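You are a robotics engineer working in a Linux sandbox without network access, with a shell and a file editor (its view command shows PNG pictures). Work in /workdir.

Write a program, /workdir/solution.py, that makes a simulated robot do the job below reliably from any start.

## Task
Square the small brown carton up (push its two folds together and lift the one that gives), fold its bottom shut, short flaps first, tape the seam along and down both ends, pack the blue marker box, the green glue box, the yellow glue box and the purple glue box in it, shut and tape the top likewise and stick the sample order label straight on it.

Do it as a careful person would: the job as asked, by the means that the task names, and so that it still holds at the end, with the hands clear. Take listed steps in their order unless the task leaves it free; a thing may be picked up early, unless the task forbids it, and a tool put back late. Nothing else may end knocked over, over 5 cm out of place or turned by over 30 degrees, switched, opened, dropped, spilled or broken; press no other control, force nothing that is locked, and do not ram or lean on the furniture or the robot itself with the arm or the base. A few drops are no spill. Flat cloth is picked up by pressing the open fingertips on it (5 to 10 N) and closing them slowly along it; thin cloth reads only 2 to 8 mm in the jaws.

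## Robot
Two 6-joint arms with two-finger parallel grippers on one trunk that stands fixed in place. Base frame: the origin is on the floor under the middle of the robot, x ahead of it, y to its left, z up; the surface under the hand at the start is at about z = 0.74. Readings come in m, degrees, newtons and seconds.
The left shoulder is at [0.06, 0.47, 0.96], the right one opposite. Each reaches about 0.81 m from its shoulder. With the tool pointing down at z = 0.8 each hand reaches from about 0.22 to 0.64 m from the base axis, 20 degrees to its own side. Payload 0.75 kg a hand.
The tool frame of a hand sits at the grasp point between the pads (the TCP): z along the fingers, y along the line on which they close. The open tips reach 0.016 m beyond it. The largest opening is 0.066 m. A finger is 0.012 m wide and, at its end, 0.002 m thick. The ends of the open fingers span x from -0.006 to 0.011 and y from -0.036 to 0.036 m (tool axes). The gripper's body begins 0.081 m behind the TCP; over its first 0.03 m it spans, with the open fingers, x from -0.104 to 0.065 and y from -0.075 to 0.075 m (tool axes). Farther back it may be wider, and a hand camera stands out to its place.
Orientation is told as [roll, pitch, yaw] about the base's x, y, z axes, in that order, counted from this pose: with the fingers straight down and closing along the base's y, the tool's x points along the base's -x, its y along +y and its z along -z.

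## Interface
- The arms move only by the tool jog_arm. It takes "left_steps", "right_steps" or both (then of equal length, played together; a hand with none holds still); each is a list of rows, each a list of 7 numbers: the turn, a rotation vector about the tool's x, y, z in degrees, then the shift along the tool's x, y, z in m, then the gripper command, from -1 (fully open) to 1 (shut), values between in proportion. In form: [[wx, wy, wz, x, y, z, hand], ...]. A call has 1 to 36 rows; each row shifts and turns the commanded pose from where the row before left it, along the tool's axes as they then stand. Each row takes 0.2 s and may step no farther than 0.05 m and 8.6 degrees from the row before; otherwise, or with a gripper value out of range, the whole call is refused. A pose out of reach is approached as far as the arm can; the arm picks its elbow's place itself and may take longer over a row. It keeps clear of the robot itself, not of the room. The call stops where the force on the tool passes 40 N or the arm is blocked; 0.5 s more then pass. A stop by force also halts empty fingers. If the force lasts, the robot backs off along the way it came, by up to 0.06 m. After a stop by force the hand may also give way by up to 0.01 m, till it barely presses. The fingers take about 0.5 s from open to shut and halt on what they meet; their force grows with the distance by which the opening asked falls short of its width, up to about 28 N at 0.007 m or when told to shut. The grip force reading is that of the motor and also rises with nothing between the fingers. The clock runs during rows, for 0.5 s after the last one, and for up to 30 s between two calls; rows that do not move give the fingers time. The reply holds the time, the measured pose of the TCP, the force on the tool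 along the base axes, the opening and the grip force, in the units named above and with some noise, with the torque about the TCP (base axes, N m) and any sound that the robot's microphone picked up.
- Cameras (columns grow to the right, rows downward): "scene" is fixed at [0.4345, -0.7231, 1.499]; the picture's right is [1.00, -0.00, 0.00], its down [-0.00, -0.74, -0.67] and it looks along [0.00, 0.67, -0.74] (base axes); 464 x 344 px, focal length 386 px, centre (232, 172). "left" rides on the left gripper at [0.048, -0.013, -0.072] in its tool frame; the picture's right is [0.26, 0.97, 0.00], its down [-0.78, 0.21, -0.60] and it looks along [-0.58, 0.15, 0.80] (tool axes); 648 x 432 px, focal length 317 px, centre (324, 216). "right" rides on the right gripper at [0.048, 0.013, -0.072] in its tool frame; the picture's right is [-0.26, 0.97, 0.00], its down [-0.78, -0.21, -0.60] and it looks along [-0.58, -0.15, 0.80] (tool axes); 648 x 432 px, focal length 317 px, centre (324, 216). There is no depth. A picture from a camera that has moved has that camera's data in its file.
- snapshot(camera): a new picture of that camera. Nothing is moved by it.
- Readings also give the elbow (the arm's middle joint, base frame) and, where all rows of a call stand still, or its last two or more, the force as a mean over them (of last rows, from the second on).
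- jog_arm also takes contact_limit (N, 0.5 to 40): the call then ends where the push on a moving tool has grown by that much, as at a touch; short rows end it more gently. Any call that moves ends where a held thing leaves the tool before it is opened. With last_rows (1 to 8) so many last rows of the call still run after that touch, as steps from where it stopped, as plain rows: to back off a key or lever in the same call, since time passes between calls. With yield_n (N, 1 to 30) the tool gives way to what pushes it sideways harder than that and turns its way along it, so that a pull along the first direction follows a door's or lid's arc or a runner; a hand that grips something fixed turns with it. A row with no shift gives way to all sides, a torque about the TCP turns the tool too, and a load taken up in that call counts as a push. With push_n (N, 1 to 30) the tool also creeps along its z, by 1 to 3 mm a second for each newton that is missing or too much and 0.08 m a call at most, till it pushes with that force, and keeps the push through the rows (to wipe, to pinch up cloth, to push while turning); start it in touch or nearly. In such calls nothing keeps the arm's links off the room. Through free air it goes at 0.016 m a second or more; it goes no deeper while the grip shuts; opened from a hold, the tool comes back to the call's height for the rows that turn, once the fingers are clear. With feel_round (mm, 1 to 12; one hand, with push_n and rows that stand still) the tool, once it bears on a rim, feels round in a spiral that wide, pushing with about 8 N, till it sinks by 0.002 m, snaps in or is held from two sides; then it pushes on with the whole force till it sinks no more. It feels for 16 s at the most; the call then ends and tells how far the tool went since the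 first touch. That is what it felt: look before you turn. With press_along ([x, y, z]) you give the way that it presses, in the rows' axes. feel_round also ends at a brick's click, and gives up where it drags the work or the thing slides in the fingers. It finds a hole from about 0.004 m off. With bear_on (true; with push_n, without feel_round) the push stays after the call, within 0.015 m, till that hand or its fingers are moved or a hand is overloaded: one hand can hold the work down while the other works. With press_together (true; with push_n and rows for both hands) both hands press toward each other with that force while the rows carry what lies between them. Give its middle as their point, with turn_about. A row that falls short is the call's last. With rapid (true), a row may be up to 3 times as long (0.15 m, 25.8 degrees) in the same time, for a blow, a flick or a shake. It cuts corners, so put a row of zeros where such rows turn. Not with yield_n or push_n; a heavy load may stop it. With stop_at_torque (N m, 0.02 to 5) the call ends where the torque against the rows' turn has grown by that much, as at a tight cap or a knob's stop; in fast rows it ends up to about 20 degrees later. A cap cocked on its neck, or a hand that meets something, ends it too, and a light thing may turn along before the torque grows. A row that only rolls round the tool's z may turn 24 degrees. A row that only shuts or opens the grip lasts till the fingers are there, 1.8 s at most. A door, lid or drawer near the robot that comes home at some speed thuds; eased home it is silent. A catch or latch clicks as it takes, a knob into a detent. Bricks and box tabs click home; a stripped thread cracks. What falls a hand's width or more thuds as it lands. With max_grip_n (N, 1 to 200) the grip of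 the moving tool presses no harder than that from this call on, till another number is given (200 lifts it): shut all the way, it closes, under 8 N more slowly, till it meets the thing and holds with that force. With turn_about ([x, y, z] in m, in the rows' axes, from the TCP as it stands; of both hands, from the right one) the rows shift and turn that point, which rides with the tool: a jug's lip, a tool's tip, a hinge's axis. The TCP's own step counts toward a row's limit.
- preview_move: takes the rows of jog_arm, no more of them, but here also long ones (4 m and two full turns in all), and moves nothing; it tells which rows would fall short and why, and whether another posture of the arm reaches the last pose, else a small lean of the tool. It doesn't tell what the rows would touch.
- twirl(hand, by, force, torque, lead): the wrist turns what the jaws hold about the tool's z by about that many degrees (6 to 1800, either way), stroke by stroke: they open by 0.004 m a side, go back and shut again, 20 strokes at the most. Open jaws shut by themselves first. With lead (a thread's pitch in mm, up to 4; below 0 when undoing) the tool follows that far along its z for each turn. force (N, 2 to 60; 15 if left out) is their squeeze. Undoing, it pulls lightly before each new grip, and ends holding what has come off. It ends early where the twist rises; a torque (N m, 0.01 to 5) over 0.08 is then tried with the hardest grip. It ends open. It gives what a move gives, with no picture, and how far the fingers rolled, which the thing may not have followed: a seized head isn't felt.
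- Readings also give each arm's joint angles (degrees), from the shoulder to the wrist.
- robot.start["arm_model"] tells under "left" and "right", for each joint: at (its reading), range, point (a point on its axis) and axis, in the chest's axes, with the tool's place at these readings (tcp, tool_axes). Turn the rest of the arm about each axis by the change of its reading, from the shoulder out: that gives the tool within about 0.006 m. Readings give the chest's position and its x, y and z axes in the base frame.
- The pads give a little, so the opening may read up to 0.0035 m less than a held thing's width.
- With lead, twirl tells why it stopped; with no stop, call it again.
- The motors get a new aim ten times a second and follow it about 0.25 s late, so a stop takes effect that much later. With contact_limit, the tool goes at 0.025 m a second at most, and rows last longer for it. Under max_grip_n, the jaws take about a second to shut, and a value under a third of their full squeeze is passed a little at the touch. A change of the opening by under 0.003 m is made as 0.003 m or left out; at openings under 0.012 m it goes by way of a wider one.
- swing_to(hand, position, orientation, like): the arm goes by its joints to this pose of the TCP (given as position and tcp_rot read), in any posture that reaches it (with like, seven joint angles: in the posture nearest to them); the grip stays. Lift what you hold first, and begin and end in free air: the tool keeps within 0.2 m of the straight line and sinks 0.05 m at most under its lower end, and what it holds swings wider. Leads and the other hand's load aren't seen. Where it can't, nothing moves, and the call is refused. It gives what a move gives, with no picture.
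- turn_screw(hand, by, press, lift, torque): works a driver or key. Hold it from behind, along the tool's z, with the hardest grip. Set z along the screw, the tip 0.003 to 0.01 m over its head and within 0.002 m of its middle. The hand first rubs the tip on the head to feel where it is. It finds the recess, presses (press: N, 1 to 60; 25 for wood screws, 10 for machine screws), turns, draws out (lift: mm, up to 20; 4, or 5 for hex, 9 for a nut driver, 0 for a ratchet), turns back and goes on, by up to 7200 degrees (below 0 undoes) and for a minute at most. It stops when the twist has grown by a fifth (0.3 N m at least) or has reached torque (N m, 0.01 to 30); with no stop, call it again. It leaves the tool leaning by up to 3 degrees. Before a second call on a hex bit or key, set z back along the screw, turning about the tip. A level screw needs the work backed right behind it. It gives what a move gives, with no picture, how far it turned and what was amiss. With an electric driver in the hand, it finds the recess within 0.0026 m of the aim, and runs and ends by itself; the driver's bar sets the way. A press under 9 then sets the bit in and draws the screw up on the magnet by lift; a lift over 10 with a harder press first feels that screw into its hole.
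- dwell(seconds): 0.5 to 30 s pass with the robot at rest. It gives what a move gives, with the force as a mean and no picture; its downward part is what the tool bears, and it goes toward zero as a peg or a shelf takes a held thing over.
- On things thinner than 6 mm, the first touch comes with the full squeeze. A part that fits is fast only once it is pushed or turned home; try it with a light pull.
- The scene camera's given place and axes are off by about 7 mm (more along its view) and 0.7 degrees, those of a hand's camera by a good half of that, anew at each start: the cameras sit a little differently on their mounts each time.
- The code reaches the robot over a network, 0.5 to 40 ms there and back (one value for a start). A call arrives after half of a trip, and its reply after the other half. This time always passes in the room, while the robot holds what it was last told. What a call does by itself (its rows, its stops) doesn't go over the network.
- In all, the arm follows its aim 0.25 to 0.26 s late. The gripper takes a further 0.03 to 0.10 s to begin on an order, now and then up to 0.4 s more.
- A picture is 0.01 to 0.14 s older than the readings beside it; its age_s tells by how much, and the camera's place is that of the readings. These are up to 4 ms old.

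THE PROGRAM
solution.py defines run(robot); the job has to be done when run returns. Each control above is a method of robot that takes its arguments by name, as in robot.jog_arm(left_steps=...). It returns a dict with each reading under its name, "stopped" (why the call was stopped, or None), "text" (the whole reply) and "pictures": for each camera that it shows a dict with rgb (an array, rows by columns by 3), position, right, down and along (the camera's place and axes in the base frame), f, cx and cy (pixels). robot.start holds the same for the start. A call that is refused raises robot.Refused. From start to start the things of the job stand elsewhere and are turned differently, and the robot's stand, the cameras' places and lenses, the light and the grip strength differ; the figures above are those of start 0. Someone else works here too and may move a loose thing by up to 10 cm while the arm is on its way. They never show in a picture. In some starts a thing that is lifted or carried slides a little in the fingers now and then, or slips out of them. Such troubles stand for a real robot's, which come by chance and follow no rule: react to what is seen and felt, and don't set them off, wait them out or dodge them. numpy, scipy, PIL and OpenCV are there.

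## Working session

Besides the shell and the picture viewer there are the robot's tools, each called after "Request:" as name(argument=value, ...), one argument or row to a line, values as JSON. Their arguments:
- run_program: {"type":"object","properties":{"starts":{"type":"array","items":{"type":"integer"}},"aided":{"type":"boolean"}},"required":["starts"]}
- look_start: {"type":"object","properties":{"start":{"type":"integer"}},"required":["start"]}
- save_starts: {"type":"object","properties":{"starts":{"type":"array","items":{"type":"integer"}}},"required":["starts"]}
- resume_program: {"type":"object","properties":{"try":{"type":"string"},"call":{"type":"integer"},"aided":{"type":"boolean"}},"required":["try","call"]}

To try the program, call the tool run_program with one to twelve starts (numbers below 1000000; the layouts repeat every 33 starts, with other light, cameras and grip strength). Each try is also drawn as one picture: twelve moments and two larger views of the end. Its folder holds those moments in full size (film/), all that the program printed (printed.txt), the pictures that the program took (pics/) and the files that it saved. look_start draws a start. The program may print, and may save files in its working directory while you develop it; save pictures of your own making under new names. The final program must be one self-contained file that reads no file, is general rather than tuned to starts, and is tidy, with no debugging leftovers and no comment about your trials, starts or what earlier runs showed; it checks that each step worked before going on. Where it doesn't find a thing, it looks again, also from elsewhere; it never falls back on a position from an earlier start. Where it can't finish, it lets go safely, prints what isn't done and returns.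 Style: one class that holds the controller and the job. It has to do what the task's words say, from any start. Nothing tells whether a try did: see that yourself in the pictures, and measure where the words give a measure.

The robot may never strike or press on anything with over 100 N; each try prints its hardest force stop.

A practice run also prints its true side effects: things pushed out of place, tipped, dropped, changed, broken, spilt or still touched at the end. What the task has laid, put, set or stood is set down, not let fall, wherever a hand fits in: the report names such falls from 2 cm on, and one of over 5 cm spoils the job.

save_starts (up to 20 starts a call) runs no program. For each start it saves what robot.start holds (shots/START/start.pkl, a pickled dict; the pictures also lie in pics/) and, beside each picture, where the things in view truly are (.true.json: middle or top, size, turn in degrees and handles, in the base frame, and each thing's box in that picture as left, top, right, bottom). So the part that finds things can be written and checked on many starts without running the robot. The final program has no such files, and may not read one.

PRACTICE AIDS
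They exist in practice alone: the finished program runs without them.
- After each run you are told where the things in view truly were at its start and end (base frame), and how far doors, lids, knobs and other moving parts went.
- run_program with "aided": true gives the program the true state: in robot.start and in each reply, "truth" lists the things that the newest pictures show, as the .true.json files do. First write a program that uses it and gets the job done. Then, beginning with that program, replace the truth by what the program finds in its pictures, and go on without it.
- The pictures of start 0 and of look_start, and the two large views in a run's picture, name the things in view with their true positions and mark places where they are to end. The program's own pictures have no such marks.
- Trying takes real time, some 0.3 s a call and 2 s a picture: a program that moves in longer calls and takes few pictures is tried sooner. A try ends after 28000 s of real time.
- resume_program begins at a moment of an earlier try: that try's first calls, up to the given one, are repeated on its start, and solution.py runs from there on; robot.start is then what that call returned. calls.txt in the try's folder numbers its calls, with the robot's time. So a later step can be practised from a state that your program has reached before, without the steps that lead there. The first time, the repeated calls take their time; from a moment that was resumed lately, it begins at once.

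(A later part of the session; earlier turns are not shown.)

```bash
cd /workdir && cat src/20_* src/30_*
```

```text
    # ---- Planning

    def body(self, hand, q):
        held = self.held[hand] or EMPTY
        return spheres(self.arm[hand], q, max(self.gap[hand], held.width), held.points)

    def solids(self, skip=()):
        return [solid for name, solids in self.world.items() if name not in skip for solid in solids]

    def nearness(self, name, skip):
        """How far a thing stays from the others."""
        return distance(np.vstack([beads(part) for part in self.world[name]]), self.solids([name, *skip])).min()

    def clearance(self, hand, q, skip=()):
        """How far the arm stays from itself and from the things in the room."""
        centres, radii = self.body(hand, q)
        own = between((centres[..., :-11, :], radii[:-11]), (centres[..., -8:, :], radii[-8:]))
        return np.minimum((distance(centres, self.solids(skip)) - radii).min(-1), own)

    def spacing(self, q):
        """How far the two arms stay from the distance at which the robot would stop them."""
        return between(*(self.body(h, q[h]) for h in HANDS)) - .015

    def strength(self, hand, q):
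        """How much of the shoulder's torque is left over, as a share of it."""
        T, axes, origins = chain(self.arm[hand], q)
        levers = np.stack([origins[..., 2, :], origins[..., 3, :], T[..., :3, 3]], -2) - origins[..., :1, :]
        weights = 9.81 * (ARM_MASSES + (self.held[hand] or EMPTY).mass * Z)
        return 1 - np.abs(np.sum(np.cross(weights @ levers, Z) * axes[..., 1, :], -1)) / SHOULDER_TORQUE

    def imagine(self, paths, gaps):
        """Go through a motion in thought, and object if it comes too near to a joint's end or to anything."""
        count = max(len(path) for path in paths.values())
        q = {h: np.array(paths.get(h, [self.goal[h]])) for h in HANDS}
        q = {h: path[np.minimum(np.arange(count), len(path) - 1)] for h, path in q.items()}
        self.gap.update(gaps)
        for hand in paths:
            spare = leeway(q[hand]) - 2, np.abs(q[hand][:, 4]) - 8, 50 * self.strength(hand, q[hand])
            if np.min(spare) < 2 * self.wary:
                raise Trouble(f'the {hand} arm would come to its limits')
            if self.clearance(hand, q[hand], (*self.touching, *['table'] * bool(self.wary))).min() < .001 + .005 * self.wary:
                raise Trouble(f'the {hand} arm would touch something')
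            self.goal[hand] = q[hand][-1]
        if self.spacing(q).min() < 0:
            raise Trouble('the arms would meet')

    def feasible(self, action, *variant):
        """Whether an action gets through its rehearsal."""
        state = vars(self)
        self.__dict__ = {key: value.copy() if isinstance(value, dict) else value for key, value in state.items()}
        self.rehearsal = True
        try:
            action(*variant)
            return True
        except Trouble:
            return False
        finally:
            self.__dict__ = state

    def perform(self, action, variants=((),), hands=HANDS, touching=()):
        """Do the first feasible variant of an action, with the wrists either way round."""
        before = self.flip, self.touching
        try:
            for variant, flips in product(variants, product((0, 1), repeat=len(hands))):
                self.flip, self.touching = {**before[0], **dict(zip(hands, flips))}, touching
                if self.feasible(action, *variant):
                    self.doubtful = self.doubtful | set(touching)
                    return action(*variant)
            raise Trouble('the arms cannot get at it')
        finally:
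            self.flip, self.touching = before

    def reach(self, mark):
        """Bring the tools to these poses through free air."""
        ends = {h: postures(self.arm[h], T)[self.flip[h]] for h, T in mark.items()}
        if min(leeway(q) for q in ends.values()) < 0:
            raise Trouble('the place is out of reach')
        self.travel(ends)

    def park(self, *hands):
        self.travel({h: REST for h in hands})

    def route(self, hand, end, scatter):
        """Joint angles that lead to a posture past everything and the other arm, or None."""
        def room(q):
            return np.min([self.clearance(hand, q), self.spacing({**self.goal, hand: q}), .02 + self.strength(hand, q) / 3], 0)

        def free(a, b):
            q = np.linspace(a, b, int(np.abs(b - a).max() / 2) + 2)
            return (room(q) > np.minimum(.025, (at_ends + norm(q[:, None] - ends) / 2000).min(1) - .003)).all()

        arm, ends = self.arm[hand], np.array([self.goal[hand], end])
        at_ends = room(ends)
        if free(*ends):
            return [end]
        lifted = [nearest_posture(arm, shifted(T, far * way), q) for q, T in zip(ends, forward(arm, ends))
                  for far in (.04, .08, .14, .2) for way in (Z, -T[:3, 2], unit(Z - X + SIDE[hand] * Y))]
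        share = np.clip(self.random.uniform(-.3, 1.3, (400, 1)), 0, 1)
        spread = scatter * self.random.normal(size=(400, 6)) * self.random.random((400, 1)) * [35, 25, 25, 40, 30, 40]
        nodes = np.clip(ends[0] + share * (ends[1] - ends[0]) + spread, JOINT_MIN + 4, JOINT_MAX - 4)
        nodes = np.vstack([nodes, REST] + [q for q in lifted if q is not None])
        nodes = np.vstack([ends, nodes[(room(nodes) > .03) & (leeway(nodes) > 3)]])
        cost = norm((nodes[:, None] - nodes) * [1.5, 1.5, 1.2, .7, .7, .5]) ** 1.1 + 15
        for _ in range(600):
            after = csgraph.dijkstra(cost, indices=1, return_predecessors=True)[1]
            path = [0]
            while path[-1] >= 0:
                path.append(after[path[-1]])
            if path[-2] != 1:
                break
            legs = sorted(zip(path, path[1:-1]), key=min)
            blocked = next(((a, b) for a, b in legs if not free(nodes[a], nodes[b])), None)
            if not blocked:
                return list(nodes[path[1:-1]])
            cost[blocked] = cost[blocked[::-1]] = 0
        return None

    def travel(self, ends):
        """Bring one arm or both to these postures through free air. An arm that is in the way goes to rest first."""
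        if self.rehearsal:
            return self.imagine({h: [q] for h, q in ends.items()}, {})
        for _ in range(6):
            todo = [(h, q) for h, q in ends.items() if np.abs(self.goal[h] - q).max() > .01]
            if not todo:
                return None
            aside = [(OTHER[h], REST) for h, _ in todo if np.abs(self.goal[OTHER[h]] - REST).max() > .01]
            ways = ((h, self.route(h, q, scatter)) for scatter in (1, 2, .5, 1.5) for h, q in todo + aside
                    if self.spacing({**self.goal, h: q}) > -.005)
            hand, way = next((found for found in ways if found[1]), (None, None))
            if not way:
                break
            self.sweep({hand: way})
            if self.adrift[hand] or np.abs(self.joints(hand) - way[-1]).max() > 15 or apart(self.tool(hand), self.target(hand))[0] > .012:
                self.anchor(hand)
        raise Trouble('there is no free way for the arms')

    # ---- Seeing

    def shape(self, name, stance=None):
        return partial(carton_shape, stance or self.stance) if name == 'carton' else partial(resting_shape, name)

    def spread(self, name, stance=None):
        return np.array([.03, .03, 15] + LOOSENESS[stance or self.stance] * (name == 'carton'))

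    def note(self, name, figures):
        """Keep where a thing is, and the room that it takes up."""
        self.place[name] = figures = np.array(figures, float)
        if name == 'gun':
            self.world[name] = gun_solids(resting(name, figures))
        elif name == 'label':
            self.world['feeder'] = [cuboid(flat_pose(*figures), FEEDER, (.025, 0, FEEDER[2] / 2))]
        if name != 'gun':
            self.world[name], = self.shape(name)(figures).values()

    def picture(self, camera):
        shot = self.call('snapshot', camera=camera)['pictures'][camera]
        told = pose(shot['position'], np.column_stack([shot['right'], shot['down'], shot['along']]))
        view = SimpleNamespace(hand=camera, pose=told @ self.lens, rgb=np.ascontiguousarray(shot['rgb']), odds={}, fingers=[],
                               white=self.white.get(camera), f=shot['f'], centre=np.array([shot['cx'], shot['cy']]) - .5)
        if camera in HANDS:
            self.mount[camera], view.q = inverse(self.read(camera)) @ told, self.joints(camera)
            view.mount = inverse(forward(self.nominal[camera], view.q)) @ told
            view.pose = camera_pose(view, self.arm[camera])
            view.fingers = finger_outlines(view, self.tool(camera), self.opening(camera))
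        return view

    def vantage(self, hand, point, offset):
        """A free posture in which the camera sees a point, clear of the fingers, from about this offset."""
        for nearer in np.arange(0, 1, .1):
            eye = point + offset + nearer * (SHOULDER[hand] + (.2, -.1 * SIDE[hand], .25) - point - offset)
            camera = pose(eye, frame(point - eye, X) @ rz(np.arange(0, 360, 15)) @ rx(-15))
            q = postures(self.arm[hand], camera @ inverse(self.mount[hand])).reshape(-1, 6)
            q = q[(leeway(q) > 6) & (np.abs(q[:, 4]) > 15)]
            q = q[self.clearance(hand, q) > .04] if len(q) else q
            if len(q):
                return min(q, key=lambda p: np.abs(p - self.goal[hand]).sum() + np.abs(p - REST).sum())
        return REST

    def guesses(self, name, views, within):
        """Ways in which a thing may stand: as it was last or, failing that, otherwise and within this distance of there."""
        stance, figures = self.stance, self.place.get(name, np.array([.45, 0, -90 * (name == 'carton')]))
        if name in self.place:
            yield stance, figures
        if not within:
            return
        ways = [(stance, figures)]
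        if name == 'carton':
            early = stance in ('flat', 'lying') or (stance == 'upended' and figures[[5, 7]].max() < 45)
            ways = ways[:name in self.place] + [(way, np.r_[figures[:3], shear, flaps * 2])
                                                for k, (way, shear, *flaps) in enumerate(STAGES) if way == stance or (early and k < 5)]
        floor = level(TABLE + .01)
        allowed = (norm(GRID - figures[:2]) < within) & (distance(floor, [self.table]) == 0)
        allowed &= distance(floor, self.solids((name, 'table', 'stand') + ('feeder',) * (name == 'label'))) > .01
        for stance, figures in ways:
            for found in search(views, self.shape(name, stance), figures, allowed, 2 if name == 'carton' else 4):
                yield stance, found

    def recognise(self, name, views, within, least=.65):
        """Find a thing in pictures, with at least this share of its outline in place."""
        fits = []
        for stance, figures in self.guesses(name, views, within):
            found = fit(views, self.shape(name, stance), figures, self.spread(name, stance))
            if found.share > least and found.count > 25:
                fits.append((found, stance))
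                if found.share > .85 and found.count > 40:
                    break
        if fits:
            found, self.stance = max(fits, key=lambda f: f[0].count * f[0].share ** 2)
            self.note(name, found.figures)
        return bool(fits)

    def watch(self, name, hands=HANDS):
        """Look at a thing from the sides, and from elsewhere if it isn't found there."""
        if self.rehearsal:
            return
        views, hands = [], [h for h in hands if not self.held[h]]
        self.park(*(h for h in HANDS if h not in hands))
        self.gap.update({h: OPEN for h in hands})
        for offset, within, least in ((-.08, .26, .33), .15, .72), ((-.2, .15, .4), .3, .65), ((.05, .3, .4), 2, .55):
            point = np.mean(self.world[name], axis=(0, 1))
            self.travel({h: self.vantage(h, point, np.array(offset) * (1, SIDE[h], 1)) for h in hands})
            views += [self.picture(h) for h in hands]
            if self.recognise(name, views, within, least):
                self.align_scene()
                return
        raise Trouble(f'the {name} is not to be seen')

    def confirm(self, name, camera='scene'):
        """With the hands over a thing, see that it is still there. What was doubted in this step has been looked at anew."""
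        if self.rehearsal:
            return None
        view, spread = self.picture(camera), self.spread(name)
        spread[3:] /= 10
        found = fit([view], self.shape(name), self.place[name], spread, .02)
        change = found.figures - self.place[name]
        there = found.wrong < found.count * (1 + (name == 'gun')) + 10 and norm(change[:2]) < .012 and abs(change[2]) < 6
        if not there and (name, camera) not in self.alarms:
            self.alarms.add((name, camera))
            self.doubtful.add(name)
            raise Trouble(f'the {name} is not where it was')
        if there and camera in HANDS and found.share > .8:
            self.note(name, found.figures)
        return view

    def inspect(self, hand, camera, slide, droop=.5):
        """See that a thing is still in the hand, and how it sits there now."""
        def shape(figures):
            return dict(list(posed_shape(held.name, T @ screw(figures) @ held.pose).items())[:1])

        held, T = self.held[hand], self.tool(hand)
        if not self.rehearsal:
            self.expect(abs(self.opening(hand) - held.width) < .007, f'the {held.name} is no longer in the fingers')
            views, spread = [self.picture(camera)], np.array([slide, slide / 5, slide, droop, 5, .5])
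            fits = [fit(views, shape, np.r_[0, 0, 0, 0, swing, 0.], spread, .015) for swing in (0, 7, 14, -7, 21)]
            found = max(fits, key=lambda f: f.count * f.share)
            if found.share > .45 and found.count > 30:
                held.pose, held.points = screw(found.figures) @ held.pose, carry(screw(found.figures), held.points)

    def align_scene(self):
        """Make the scene camera agree with the hands' cameras on where the things are."""
        view = self.picture('scene')
        view.white = self.white.setdefault('scene', white_balance([view]))
        shapes = [self.shape(name)(self.place[name]) for name in self.place if name in self.world and name != 'label']
        self.lens = self.lens @ correction(view, shapes)

    def survey(self):
        """Tour the table with both cameras, work out the arms' errors from what they see, and find the things."""
        tour = SURVEY + self.random.normal(0, 2, SURVEY.shape) * bool(self.white)
        self.travel({h: tour[0] for h in HANDS})
        views = []
        for q in tour:
            self.sweep({h: [q] for h in HANDS})
            views += [self.picture(h) for h in HANDS]
        self.white = {h: white_balance([view for view in views if view.hand == h]) for h in HANDS}
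        pairs, rays = shared_points(views)
        arms = calibration(views, pairs, rays)
        self.expect(arms, 'the pictures do not fit together')
        self.arm, self.place = arms, {}
        self.world = {name: self.world[name] for name in ('table', 'stand')}
        for view in views:
            view.white, view.pose = self.white[view.hand], camera_pose(view, arms[view.hand])
        self.world['leaflet'] = leaflet_solids(triangulated(views, pairs, rays))
        self.table = table_top(views)
        for name in 'carton', 'gun', 'label', *BOXES:
            self.expect(self.recognise(name, views, 2, .55), f'the {name} is not to be seen')
        motion = levelling(views, [(self.shape(name), self.place[name]) for name in ('gun', *BOXES)])
        for hand in HANDS:
            arms[hand].base = motion @ arms[hand].base
        for view in views:
            view.pose = motion @ view.pose
        for name in self.place:
            self.recognise(name, views, 0, .55)
        self.home = dict(self.place)
        self.align_scene()
        self.world['beside'] = [block([0, self.table[:, 1].max() + .03, 0], [2, 2, .8])]
```

```bash
cd /workdir && cat src/40_*
```

```text
    # ---- The boxes

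    def pick(self, name, turn, tilt, roll=0., back=0.):
        """Take a box across its width, with the tool tilted along it. The box turns and rolls to fit the jaws."""
        def at(z):
            box = flat_pose(*self.place[name][:2], self.place[name][2] + turn, TABLE + z + abs(roll) / 3000)
            return {LEFT: box @ pose(size[2] / 2 * Z, rx(roll)) @ pose(-size[2] / 2 * Z) @ grasp}

        size, self.gap[LEFT] = BOXES[name], OPEN
        grasp = pose((-back, 0, size[2] - .004), pointing(X, tilt))
        self.park(RIGHT)
        self.reach(at(.1))
        self.confirm(name, LEFT)
        self.move(at(.045))
        self.settle(LEFT)
        self.confirm(name, LEFT)
        self.probe(at(0))
        self.grip({LEFT: 0}, force=15)
        self.expect(abs(self.opening(LEFT) - size[1]) < .006, f'the {name} box is not in the fingers')
        box = inverse(grasp)
        self.held[LEFT] = SimpleNamespace(name=name, pose=box, points=beads(cuboid(box, size, (size[2] / 2 + .004) * Z)),
                                          width=size[1], mass=.08, tip=TIP * Z)
        del self.world[name]
        self.move(at(.07))
        self.inspect(LEFT, LEFT, .004)

    def fetch(self, name):
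        """Take a box in the way that suits its place in the carton."""
        self.perform(partial(self.pick, name), [(turn, PACKING[name][3], roll) for roll in (0, -10, 10) for turn in (0, 180)],
                     [LEFT], [name])

    def put(self, *figures):
        """Set the box in the hand down on the table, where it can be fetched from."""
        box = self.held[LEFT]
        low = flat_pose(*figures, TABLE + .001) @ inverse(box.pose)
        self.reach({LEFT: shifted(low, .07 * Z)})
        self.move({LEFT: low}, speed=.08)
        self.grip({LEFT: OPEN})
        self.held[LEFT] = None
        self.note(box.name, figures)
        self.shift({LEFT: .08 * Z})
        self.require(lambda: self.feasible(self.fetch, box.name), 'the box could not be taken up again')

    def tow(self, name, turn, tilt, *step):
        """Drag a box under two fingertips to where it can be taken."""
        def at(figures, z):
            return {LEFT: flat_pose(*figures, TABLE + BOXES[name][2] + z) @ tips(np.zeros(3), rz(turn) @ pointing(Y, tilt))}

        way, self.gap[LEFT] = np.linspace(self.place[name], self.place[name] + step, 5), OPEN
        self.reach(at(way[0], .08))
        self.confirm(name, LEFT)
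        self.move(at(way[0], .02))
        self.move(at(way[0], .002), speed=.03)
        self.press({LEFT: -5 * Z})
        self.move(*(at(figures, .002) for figures in way[1:]), speed=.03, turn=15)
        self.move(at(way[-1], .08), pushes={LEFT: 0 * Z})
        for figures in way[1:]:
            self.note(name, figures)
            self.require(lambda: self.nearness(name, ['table']) > .006, 'the box would touch something')
        self.require(lambda: distance(self.world[name][0], [self.table]).max() < .01, 'the box would come too near the edge')
        self.require(lambda: self.feasible(self.fetch, name), 'the box could not be taken up')
        self.watch(name, [LEFT])

    def put_aside(self, name):
        """Carry a box out of the zones. If it can only be taken awkwardly, rather drag it a little."""
        def free(figures):
            points = beads(resting_shape(name, figures)[name][0], .02)
            return (distance(points, self.zones).min() > .01 and distance(points, self.solids([name, 'table'])).min() > .022
                    and distance(points, [self.table]).max() == 0)

        def carry_off(*grasp):
            if grasp:
                self.pick(name, *grasp)
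            self.perform(self.put, spots, [LEFT])

        spots = sorted(product(np.arange(.22, .68, .02), np.arange(.16, .66, .02), (-90, -45, 0, 45, 90, 180)),
                       key=lambda f: np.hypot(f[0] - .3, f[1] - .55) + (f[2] % 90) / 1000)
        spots = list(filter(free, spots))
        grasps = product((0, 180, -15, 15, 165, 195, -25, 25, 155, 205), (10, -15, 25, -30, 35, 45), (0, -12, 12), (0, .025))
        drags = product((0, 180), (0, 9), np.arange(-2, 3) * .035, np.arange(-2, 3) * .035, (0, -30, 30))
        ways = [(2 * abs(wrap(g[0], 180)) + abs(g[1]) + 2 * abs(g[2]) + 500 * g[3], partial(carry_off, *g)) for g in grasps]
        ways += [(55 + 50 * norm(np.array(d[2:]) * (1, 1, .001)), partial(self.tow, name, *d)) for d in drags if any(d[2:])]
        if self.held[LEFT]:
            return carry_off()
        return self.perform(lambda _, way: way(), sorted(ways, key=lambda way: way[0]), [LEFT], [name])

    def make_room(self):
        """Clear the boxes out of the carton's way, and bring it to where it can be squared up."""
        def workable(figures, wary=0):
            self.wary, self.world = wary, {name: solids for name, solids in self.world.items() if name not in BOXES}
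            if np.any(figures != self.place['carton'][:3]):
                self.drag(figures)
            self.upend()

        here = self.place['carton'][:3]
        places = [here, *np.array(list(product(np.arange(.33, .5, .02), np.arange(-.13, .18, .02), (-90, -100, -80, -72, -64))))]
        places.sort(key=lambda f: norm((f - (.43, -.05, -90)) * [1, 1, .003]) - .04 * (f is here))
        goal = next((f for wary in (1, .4, 0) for f in places if self.feasible(workable, f, wary)), None)
        self.expect(goal is not None, 'there is no room to square the carton up')
        zones = [cuboid(flat_pose(*f), (.42, .285, .1)) for f in np.linspace(here, goal, 5)]
        zones += [cuboid(flat_pose(*goal), (.24, .15, .1), -.28 * X), cuboid(flat_pose(*goal), (.32, .5, .1), (-.085, -.1, 0)),
                  cuboid(flat_pose(*FILLING), (.14, .3, .1), .14 * Y), *disc(flat_pose(*FILLING), .175, .1, (0, 0, 0))]
        self.zones = zones
        for name in sorted(BOXES, key=lambda name: -self.place[name][1]) * 2:
            if distance(beads(self.world[name][0], .02), zones).min() < .002:
                self.put_aside(name)
        for k in range(4):
            here = self.place['carton'][:3]
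            if norm((here - goal) * [1, 1, .003]) < .02 and self.feasible(workable, here):
                return
            self.drag(goal + bool(k) * np.clip(goal - here, [-.005, -.005, -1], [.005, .005, 1]))
        raise Trouble('the carton does not slide into place')

    def pack(self, name):
        """Set a box into its place in the carton."""
        def lower(lean, turn):
            def at(z, x=0., y=0., more=0):
                box = floor @ pose((x, y, z), ry(-lean - more) @ rx(roll)) @ pose(-height * Z, rz(yaw + turn))
                return {LEFT: box @ inverse(held.pose)}

            held, height = self.held[LEFT], BOXES[name][2] - .004
            floor = flat_pose(*self.place['carton'][:3], TABLE + .005 + height + .023 * sin(roll)) @ pose(middle)
            off, up = -.03 if roll else .025, TABLE - floor[2, 3]
            self.reach(at(up + .26, 0, off, 12))
            self.inspect(LEFT, LEFT, .004)
            self.confirm('carton')
            way = [at(up + .26, 0, off, 12), at(up + .19, 0, off, 6), at(up + .13, beside, off / 2)]
            self.move(*way[1:], at(min(.05, up + .12), beside), speed=.1)
            self.settle(LEFT)
            self.move(at(0), speed=.03)
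            self.grip({LEFT: held.width + spare})
            self.held[LEFT] = None
            self.move(at(min(.04, up + .12)), *way[::-1])

        middle, yaw, roll, _, beside, spare = PACKING[name]
        if name in self.world:
            if not self.feasible(self.fetch, name):
                self.put_aside(name)
            self.fetch(name)
        if self.held[LEFT]:
            self.perform(lower, product((0, 3, 6, 9), (0, 180) if roll else (0,)), [LEFT], ['carton'])
        if roll:
            self.perform(self.shove, product((0, 3, 6, 9), (0, 180)), [LEFT], ['carton'])
        self.look_inside(name)

    def shove(self, lean, turn):
        """Push the box that lies lengthwise against its wall, to leave room for those that lie crosswise."""
        def at(y, z, roll):
            R = ry(-lean) @ rx(roll) @ pointing(X, 0) @ rz(turn)
            return {LEFT: flat_pose(*self.place['carton'][:3]) @ tips(np.array([0, y, z]), R)}

        self.gap[LEFT] = 0
        self.reach(at(.005, .24, 3))
        self.move(at(.005, .06, 3))
        self.move(at(.005, .02, 3), speed=.06)
        self.move(at(.032, .02, 12), speed=.03)
        self.move(at(.015, .03, 6), at(.005, .24, 3))

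    def nudge(self, name, start, end, z, lean, turn):
        """Push a box away from an end wall."""
        def at(x, up=0.):
            point = np.array([x * way, (.042 - max(0, up - .04) / 6) * bool(roll), z + up])
            return {LEFT: flat_pose(*self.place['carton'][:3]) @ tips(point, rx(roll) @ pointing(way * X, lean) @ rz(turn))}

        way, roll = np.sign(start), PACKING[name][2]
        self.gap[LEFT] = .008 if roll else .04
        self.reach(at(.03, .24 - z))
        self.move(at(.05, .13 - z), at(abs(start), .04), at(abs(start)), speed=.07)
        self.move(at(abs(end)), speed=.02)
        self.move(at(abs(end) + .012, .03), at(.05, .13 - z), at(.03, .24 - z))

    def look_inside(self, name):
        """See that a box lies in the carton, out of the sweep of the short flaps and firmly on what is under it."""
        if self.rehearsal:
            return
        self.gap[LEFT] = OPEN
        self.travel({LEFT: self.vantage(LEFT, self.rim()[:3, 3], np.array([-.02, .03, .33]))})
        view, top = self.confirm('carton', LEFT), .005 + PACKING[name][0][2] + BOXES[name][2]
        points = level(TABLE + top)
        inside = distance(points, [cuboid(self.rim(), (LENGTH, WIDTH, 1))]) == 0
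        cast = np.median(sample(view.rgb, project(view, points))[inside], axis=0) / view.white
        view.white, view.odds = view.white * np.sqrt(cast / cast.mean()), {}
        along = carry(inverse(self.rim()), points[inside & (overhead([view], name, TABLE + top) > .2)])[:, 0]
        if len(along) * CELL ** 2 < .001:
            self.note(name, self.place['carton'][:3])
            raise Trouble(f'the {name} box is not in the carton')
        sweep = .12 - np.sqrt(.084 ** 2 - (.097 - top) ** 2)
        for way, limit in ((1, .0145 if PACKING[name][0][2] else sweep), (-1, sweep)) * (self.tries < TRIES - 1):
            far = np.percentile(way * along, 97)
            if far > limit:
                self.perform(partial(self.nudge, name, way * min(far + .025, .1), way * (limit + .003), max(top - .024, .025)),
                             product((20, 12, 28), (180, 0)), [LEFT], ['carton'])
                raise Trouble(f'the {name} box lay too far from the middle')
        del self.place[name]
```

```bash
cd /workdir && cat src/50_*
```

```text
    # ---- The carton

    def rim(self):
        """The middle of the upper end of the standing carton."""
        return carton_pose(self.stance, self.place['carton']) @ pose(HEIGHT / 2 * Z)

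    def foresee(self, stance, figures, long=0., short=0.):
        """Note how the carton should stand after a motion."""
        self.stance = stance
        self.note('carton', [*figures[:3], 2 if stance == 'flat' else 90, long, short, long, short])
        self.require(lambda: self.nearness('carton', ['table'] + ['stand'] * (stance == 'flat')) > .004 + .006 * self.wary,
                     'the carton would touch something')

    def drag(self, goal):
        """Slide the flat carton under the fingertips of both hands."""
        def slide(across, tilt):
            def at(figures, z):
                points = {h: carry(flat_pose(*figures), (-.15 * SIDE[h], across, .011 + z)) for h in HANDS}
                return {h: tips(p, pointing(unit((p - SHOULDER[h]) * [1, 1, 0]), tilt)) for h, p in points.items()}

            self.gap = {h: .004 for h in HANDS}
            self.reach(at(self.place['carton'][:3], .06))
            self.confirm('carton')
            way = np.linspace(self.place['carton'][:3], goal, 4)
            self.move(at(way[0], .001), speed=.06)
            self.press({h: -7 * Z for h in HANDS})
            self.move(*(at(figures, .001) for figures in way[1:]), speed=.04, turn=10)
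            self.move(at(goal, .06), pushes={h: 0 * Z for h in HANDS})
            for figures in way[2:]:
                self.foresee('flat', figures)

        self.perform(slide, product((-.04, 0, .04), (0, 9)), touching=['carton'])
        self.watch('carton')

    def site(self, best, *steps):
        """A place for the standing carton, as near as can be to the best one, at which these steps can be done."""
        def workable(figures, wary):
            self.wary = wary
            self.foresee(self.stance, figures, *self.place['carton'][4:6])
            for step in steps:
                step()

        best = np.maximum(best, (self.table[0, 0] + .045, -1, -90))
        places = best + np.array(list(product((0, .015, .03), np.arange(-3, 5) * .015, (0, 5, -5, 10))))
        places = sorted(places, key=lambda f: norm((f - best) * [1, 1, .003]))[:50]
        return next((f for wary in (1, .4, 0) for f in places if self.feasible(workable, f, wary)), best)

    def slide(self, goal):
        """Slide the standing carton to a goal between the open fingers of both hands."""
        def action(*tilts):
            def at(figures, out=0., up=0.):
                T = flat_pose(*figures, self.rim()[2, 3] - .03 + up)
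                return {h: T @ corner(SIDE[h] * (.0883 + out) * Y, pointing(-SIDE[h] * Y, tilt)) for h, tilt in zip(HANDS, tilts)}

            start, self.gap = self.place['carton'], {h: OPEN for h in HANDS}
            self.reach(at(start[:3], .045, .03))
            self.confirm('carton')
            self.move(at(start[:3], .02), at(start[:3]), speed=.05)
            self.press({h: -6 * SIDE[h] * self.rim()[:3, 1] for h in HANDS})
            self.move(*(at(figures) for figures in np.linspace(start[:3], goal, 4)[1:]), speed=.04, turn=10)
            self.press({h: 0 * Z for h in HANDS})
            self.move(at(goal, .02), at(goal, .045, .03), speed=.05)
            self.foresee(self.stance, goal, *start[4:6])

        self.perform(action, product((78, 68, 58), repeat=2), touching=['carton'])
        self.watch('carton')

    def handily(self, best, step):
        """Do a step on the standing carton. If it stands badly for that, free the hands and slide it first."""
        if not self.feasible(step):
            self.free_hands()
            self.slide(self.site(best, step))
        step()

    def feel_table(self):
        """Lower both hands in small steps till they sink no more."""
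        hands = () if self.rehearsal else HANDS
        for _ in range(7):
            if hands:
                before = {h: self.tool(h)[2, 3] for h in hands}
                self.shift({h: -.002 * Z for h in hands})
                hands = [h for h in hands if before[h] - self.tool(h)[2, 3] > .0004]

    def square(self):
        """Push the folds together, lift the right one, and bend the walls beyond square so that they stay there."""
        def left(out, z=0.):
            return {LEFT: T @ tips(np.array([-.2425 - out, 0, floor[LEFT] + z + .0015]), pointing(X, 45) @ rz(turn))}

        def right(radius, angle, tilt, z=0., pivot=0.):
            return {RIGHT: T @ corner((pivot, 0, floor[RIGHT] + BOARD + z) + radius * ry(-angle) @ X, pointing(-X, tilt))}

        def top(angle, z=0.):
            return {LEFT: T @ tips((-.18, 0, BOARD + z) + WIDTH * ry(-angle) @ X, pointing(X, 0) @ rz(turn))}

        def span():
            return norm(carry(self.tool(LEFT), TIP * Z) - carry(self.tool(RIGHT), (-.006, 0, TIP)))

        def action(late, way):
            nonlocal turn, floor
            turn, floor, self.gap = way, {h: 0. for h in HANDS}, {LEFT: 0, RIGHT: OPEN}
            self.reach({**left(.032, .07), **right(.164, shear, early, .07)})
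            self.confirm('carton')
            low = {**left(.032), **right(.164, 2, early)}
            self.move({h: shifted(low[h], .004 * Z) for h in HANDS}, speed=.06)
            self.feel_table()
            floor, table = {h: (self.tool(h) - low[h])[2, 3] + .0005 for h in HANDS}, self.tool(LEFT)[2, 3]
            self.move({**left(.032, .002), **right(.164, shear, early)}, speed=.04)
            for out in .025, .016, .007, -.002:
                floor[LEFT] += max(0, table + .002 - self.tool(LEFT)[2, 3])
                self.move(left(out, .002), speed=.03)
            self.shift({LEFT: (table + .0005 - self.tool(LEFT)[2, 3]) * Z})
            if shear < 12:
                self.foresee('flat', [*carry(T, (WIDTH - LENGTH) / 2 * X)[:2], heading(T)])
                shut = span()
                for angle, radius in (4.5, .394), (8, .39), (11, .385), (12, .376):
                    self.move(right(radius, angle, early + 2, pivot=-.241), speed=.04)
                    if span() < shut - .005:
                        break
                else:
                    self.move(right(.4, 7, early, pivot=-.241), right(.165, 6, early), right(.19, 4, early), left(.015, .01), speed=.04)
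                    self.expect(False, 'the carton does not open')
            self.move(*(right(.16, angle, np.interp(angle, [35, 95], [30, late])) for angle in range(35, 96, 10) if angle > shear), speed=.05)
            self.move(right(.157, 97, late), speed=.03)
            self.move({**left(.03, .01), **right(.157, 99, late)}, left(.1, .08), left(.12, .2), top(98, .04), speed=.1)
            self.move(top(98), speed=.05)
            self.press({LEFT: -15 * Z})
            self.move({**top(107), **right(.165, 106, late)}, speed=.05)
            self.shift({RIGHT: .06 * T[:3, 0] + .08 * Z})
            self.move(top(118), top(129, -.002), speed=.05, pushes={LEFT: -5 * Z})
            self.call('dwell', seconds=4)
            self.move(top(120), top(110), top(100), top(90), top(90, .05), speed=.08, pushes={LEFT: 0 * Z})
            self.foresee('lying', [*carry(T, -LENGTH / 2 * X)[:2], heading(T)])

        shear, turn, floor = self.place['carton'][3], None, None
        T = flat_pose(*self.place['carton'][:3]) @ pose(((LENGTH - WIDTH * cos(shear)) / 2 + .018) * X)
        early = (33, 37, 30)[self.tries % 3]
        if shear < 78:
            if self.stance == 'flat' and not self.rehearsal and not self.feasible(self.square):
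                self.make_room()
                return self.square()
            self.perform(action, product((28, 38, 48), (90, -90)), touching=['carton', 'table'])
            self.watch('carton')
        return self.expect(self.place['carton'][3] > 78, 'the carton is not square')

    def upend(self):
        """Take the carton by its short bottom flaps and stand it on its top flaps."""
        def action(up, lean, *end):
            def at(angle, lift=0., back=0.):
                start, share = self.place['carton'], angle / 90
                p = (1 - share) * carry(carton_pose('lying', start), .117 * Z)[:2] + share * np.array(end)
                T = flat_pose(*p, (1 - share) * start[2] - 90 * share, TABLE + .254 * sin(angle) + .0883 * cos(angle) + lift)
                R = pointing(Y, 90 - lean)
                return {h: T @ pose(R=rx(-angle)) @ pose((-.1215 * SIDE[h], 0, up) - back * R[:, 2], R) for h in HANDS}

            self.gap = {h: .04 for h in HANDS}
            self.reach(at(0, back=.07))
            self.confirm('carton')
            self.move(at(0, back=.04))
            self.settle(*HANDS)
            self.move(at(0), speed=.06)
            self.grip({h: 0 for h in HANDS})
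            self.move(*(at(angle, .02) for angle in range(0, 91, 15)), speed=.1)
            self.move(at(90), speed=.04)
            self.grip({h: .03 for h in HANDS})
            self.shift({h: .04 * Z - .03 * X for h in HANDS})
            self.foresee('upended', [*end, -90])

        grasps = (0, 27), (0, 32), (.025, 27), (.05, 20), (.04, 27)
        ends = [x for x in (.385, .365, .345, .325) if x > min(.38, self.table[0, 0] + .07)]
        if self.stance != 'upended':
            self.square()
            self.perform(action, [(*grasp, x, 0) for grasp in grasps for x in ends], touching=['carton'])
            self.watch('carton')
        self.expect(self.stance == 'upended', 'the carton does not stand')

    def crease(self):
        """Fold both short flaps in, pinch them against their walls, and take the carton by them to where it can be shut."""
        def action(*leans):
            def at(x, z, gap=OPEN):
                mark = {}
                for hand, lean in zip(HANDS, leans):
                    point = np.array([SIDE[hand] * (x - .1215 - gap / 2), lean / 400 - .02, z - BOARD])
                    mark[hand] = self.rim() @ tips(point, pointing(Y, lean * np.interp(x, [-.05, .04], [2, 1])))
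                return mark

            self.gap = {h: OPEN for h in HANDS}
            self.reach(at(-.05, .06))
            self.confirm('carton')
            self.move(*(at(.055 * sin(a) - .004 * cos(a), .055 * cos(a) + .004 * sin(a)) for a in (-15, 0, 20, 40, 60, 80, 95)),
                      at(.05, -.022), speed=.06)
            self.insist(at(.005, -.022, .008), gaps={h: 0 for h in HANDS}, speed=.02, max_grip_n=200)
            self.call('dwell', seconds=3)
            pinched = self.rehearsal or all(.0025 < self.opening(h) < .012 for h in HANDS)
            start, marks = self.place['carton'], []
            for figures in np.linspace(start[:3], goal if pinched else start[:3], 5):
                self.foresee(self.stance, figures, start[4], 100)
                marks.append(at(.005, -.012 if self.stance == 'upended' else -.02, .008))
            self.move(*marks, at(.005, -.02, .008), speed=.08)
            self.insist(at(.052, -.022), gaps={h: OPEN for h in HANDS}, speed=.03)
            self.move(at(.052, .02), at(-.03, .03))
            self.expect(pinched, 'something is in the way of a short flap')

        goal = SEALING if self.rehearsal else self.site(SEALING, self.fold, self.tape)
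        self.perform(action, product((0, 10), (18, 22)), touching=['carton'])
        self.watch('carton')

    def insist(self, mark, **options):
        """A move in which the fingers may lose their touch with the work."""
        for _ in range(4):
            try:
                return self.move(mark, **options)
            except Trouble as trouble:
                if 'left the tool' not in str(trouble):
                    raise
        raise Trouble('the fingers keep losing their hold')

    def fold(self):
        """Fold both long flaps in at once, and hold them down till their creases have taken it."""
        def action(most):
            def at(a, z=0.):
                p = rx(a) @ (0, .002, .062) + (0, .0865, z + .002)
                tilt = np.interp(a, [0, 70], [20, most])
                return {h: self.rim() @ corner(p * (1, SIDE[h], 1), pointing(-SIDE[h] * Y, tilt)) for h in HANDS}

            first, self.gap = min(self.place['carton'][[4, 6]].min(), 0) - 18, {h: OPEN for h in HANDS}
            self.reach(at(first, .05))
            self.confirm('carton')
            self.move(at(first))
            self.move(*(at(a) for a in np.linspace(first, 92, 9)[1:]), speed=.05)
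            self.call('dwell', seconds=4)
            self.move(at(75), at(50), at(30), at(30, .04), speed=.08)
            self.foresee(self.stance, self.place['carton'], 52, 100)

        self.perform(action, [(48,), (44,), (40,)], touching=['carton'])
        self.watch('carton')
        self.expect(self.place['carton'][[4, 6]].min() > 35, 'the long flaps do not stay in')

    def turn_over(self):
        """Clamp the carton by its long walls. The right hand rolls it over, with the left fingertips for a pivot."""
        def action(share):
            def at(angle, lift=0., out=0.):
                z = max(.106 * cos(angle), -.0845 * cos(angle)) + .1233 * abs(sin(angle)) + lift
                T = flat_pose(*(start + angle / 180 * (goal - start)), TABLE + z)
                down, dip = ry(angle) @ -Z, np.interp(angle, [0, 60, 120, 180], [7, 0, 0, -9])
                return {LEFT: T @ tips((.0883 + out) * Y, pointing(-Y, 81)),
                        RIGHT: T @ tips(-(.0883 + out) * Y, frame(Y * cos(dip) + down * sin(dip), -down) @ rz(12))}

            start, across, self.gap = self.place['carton'][:3], self.rim()[:3, 1], {LEFT: 0, RIGHT: OPEN}
            goal = start + share * (np.maximum(FILLING, (self.table[0, 0] + .045, -1, -90)) - start)
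            self.reach(at(0, .04, .035))
            self.confirm('carton')
            self.move(at(0, 0, .02), at(0, 0, .006))
            self.settle(*HANDS)
            self.move(at(0), speed=.03)
            self.press({h: -14 * SIDE[h] * across for h in HANDS})
            self.move(at(0, .02), speed=.04)
            self.move(*(at(angle, .02) for angle in range(15, 181, 15)), speed=.08, turn=25)
            self.move(at(180, -.001), speed=.03)
            self.press({h: 0 * Z for h in HANDS})
            self.move(at(180, 0, .015), at(180, .04, .035), speed=.05)
            self.foresee('upright', goal)

        if self.stance != 'upright':
            self.perform(action, [(1,), (.5,), (0,)], touching=['carton'])
            self.watch('carton')

    def flare(self):
        """Bend the top flaps outward, so that there is room for the hand between them."""
        def action(side, half, flap, turns):
            def at(a, up=0., back=0.):
                return {h: self.rim() @ tips(SIDE[h] * side * (half + flap * sin(a) + .031 - back) + (flap * cos(a) - .018 + up) * Z, R)
                        for h, R in zip(HANDS, turns)}

            self.gap = {h: OPEN for h in HANDS}
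            self.reach(at(0, .04, .015))
            self.confirm('carton')
            self.move(at(0, 0, .015))
            self.move(at(0), at(12), at(25), at(38), speed=.05)
            self.call('dwell', seconds=3)
            self.move(at(15), at(15, .04))

        self.perform(partial(action, Y, .0865, LONG_FLAP), [([pointing(-X, -t)] * 2,) for t in (10, 18)], touching=['carton'])
        self.foresee('upright', self.place['carton'], -19)
        self.perform(partial(action, -X, .1215, SHORT_FLAP), [([pointing(-Y, 0), pointing(Y, t)],) for t in (25, 32, 39)],
                     touching=['carton'])
        self.foresee('upright', self.place['carton'], -19, -19)
        self.watch('carton')
```

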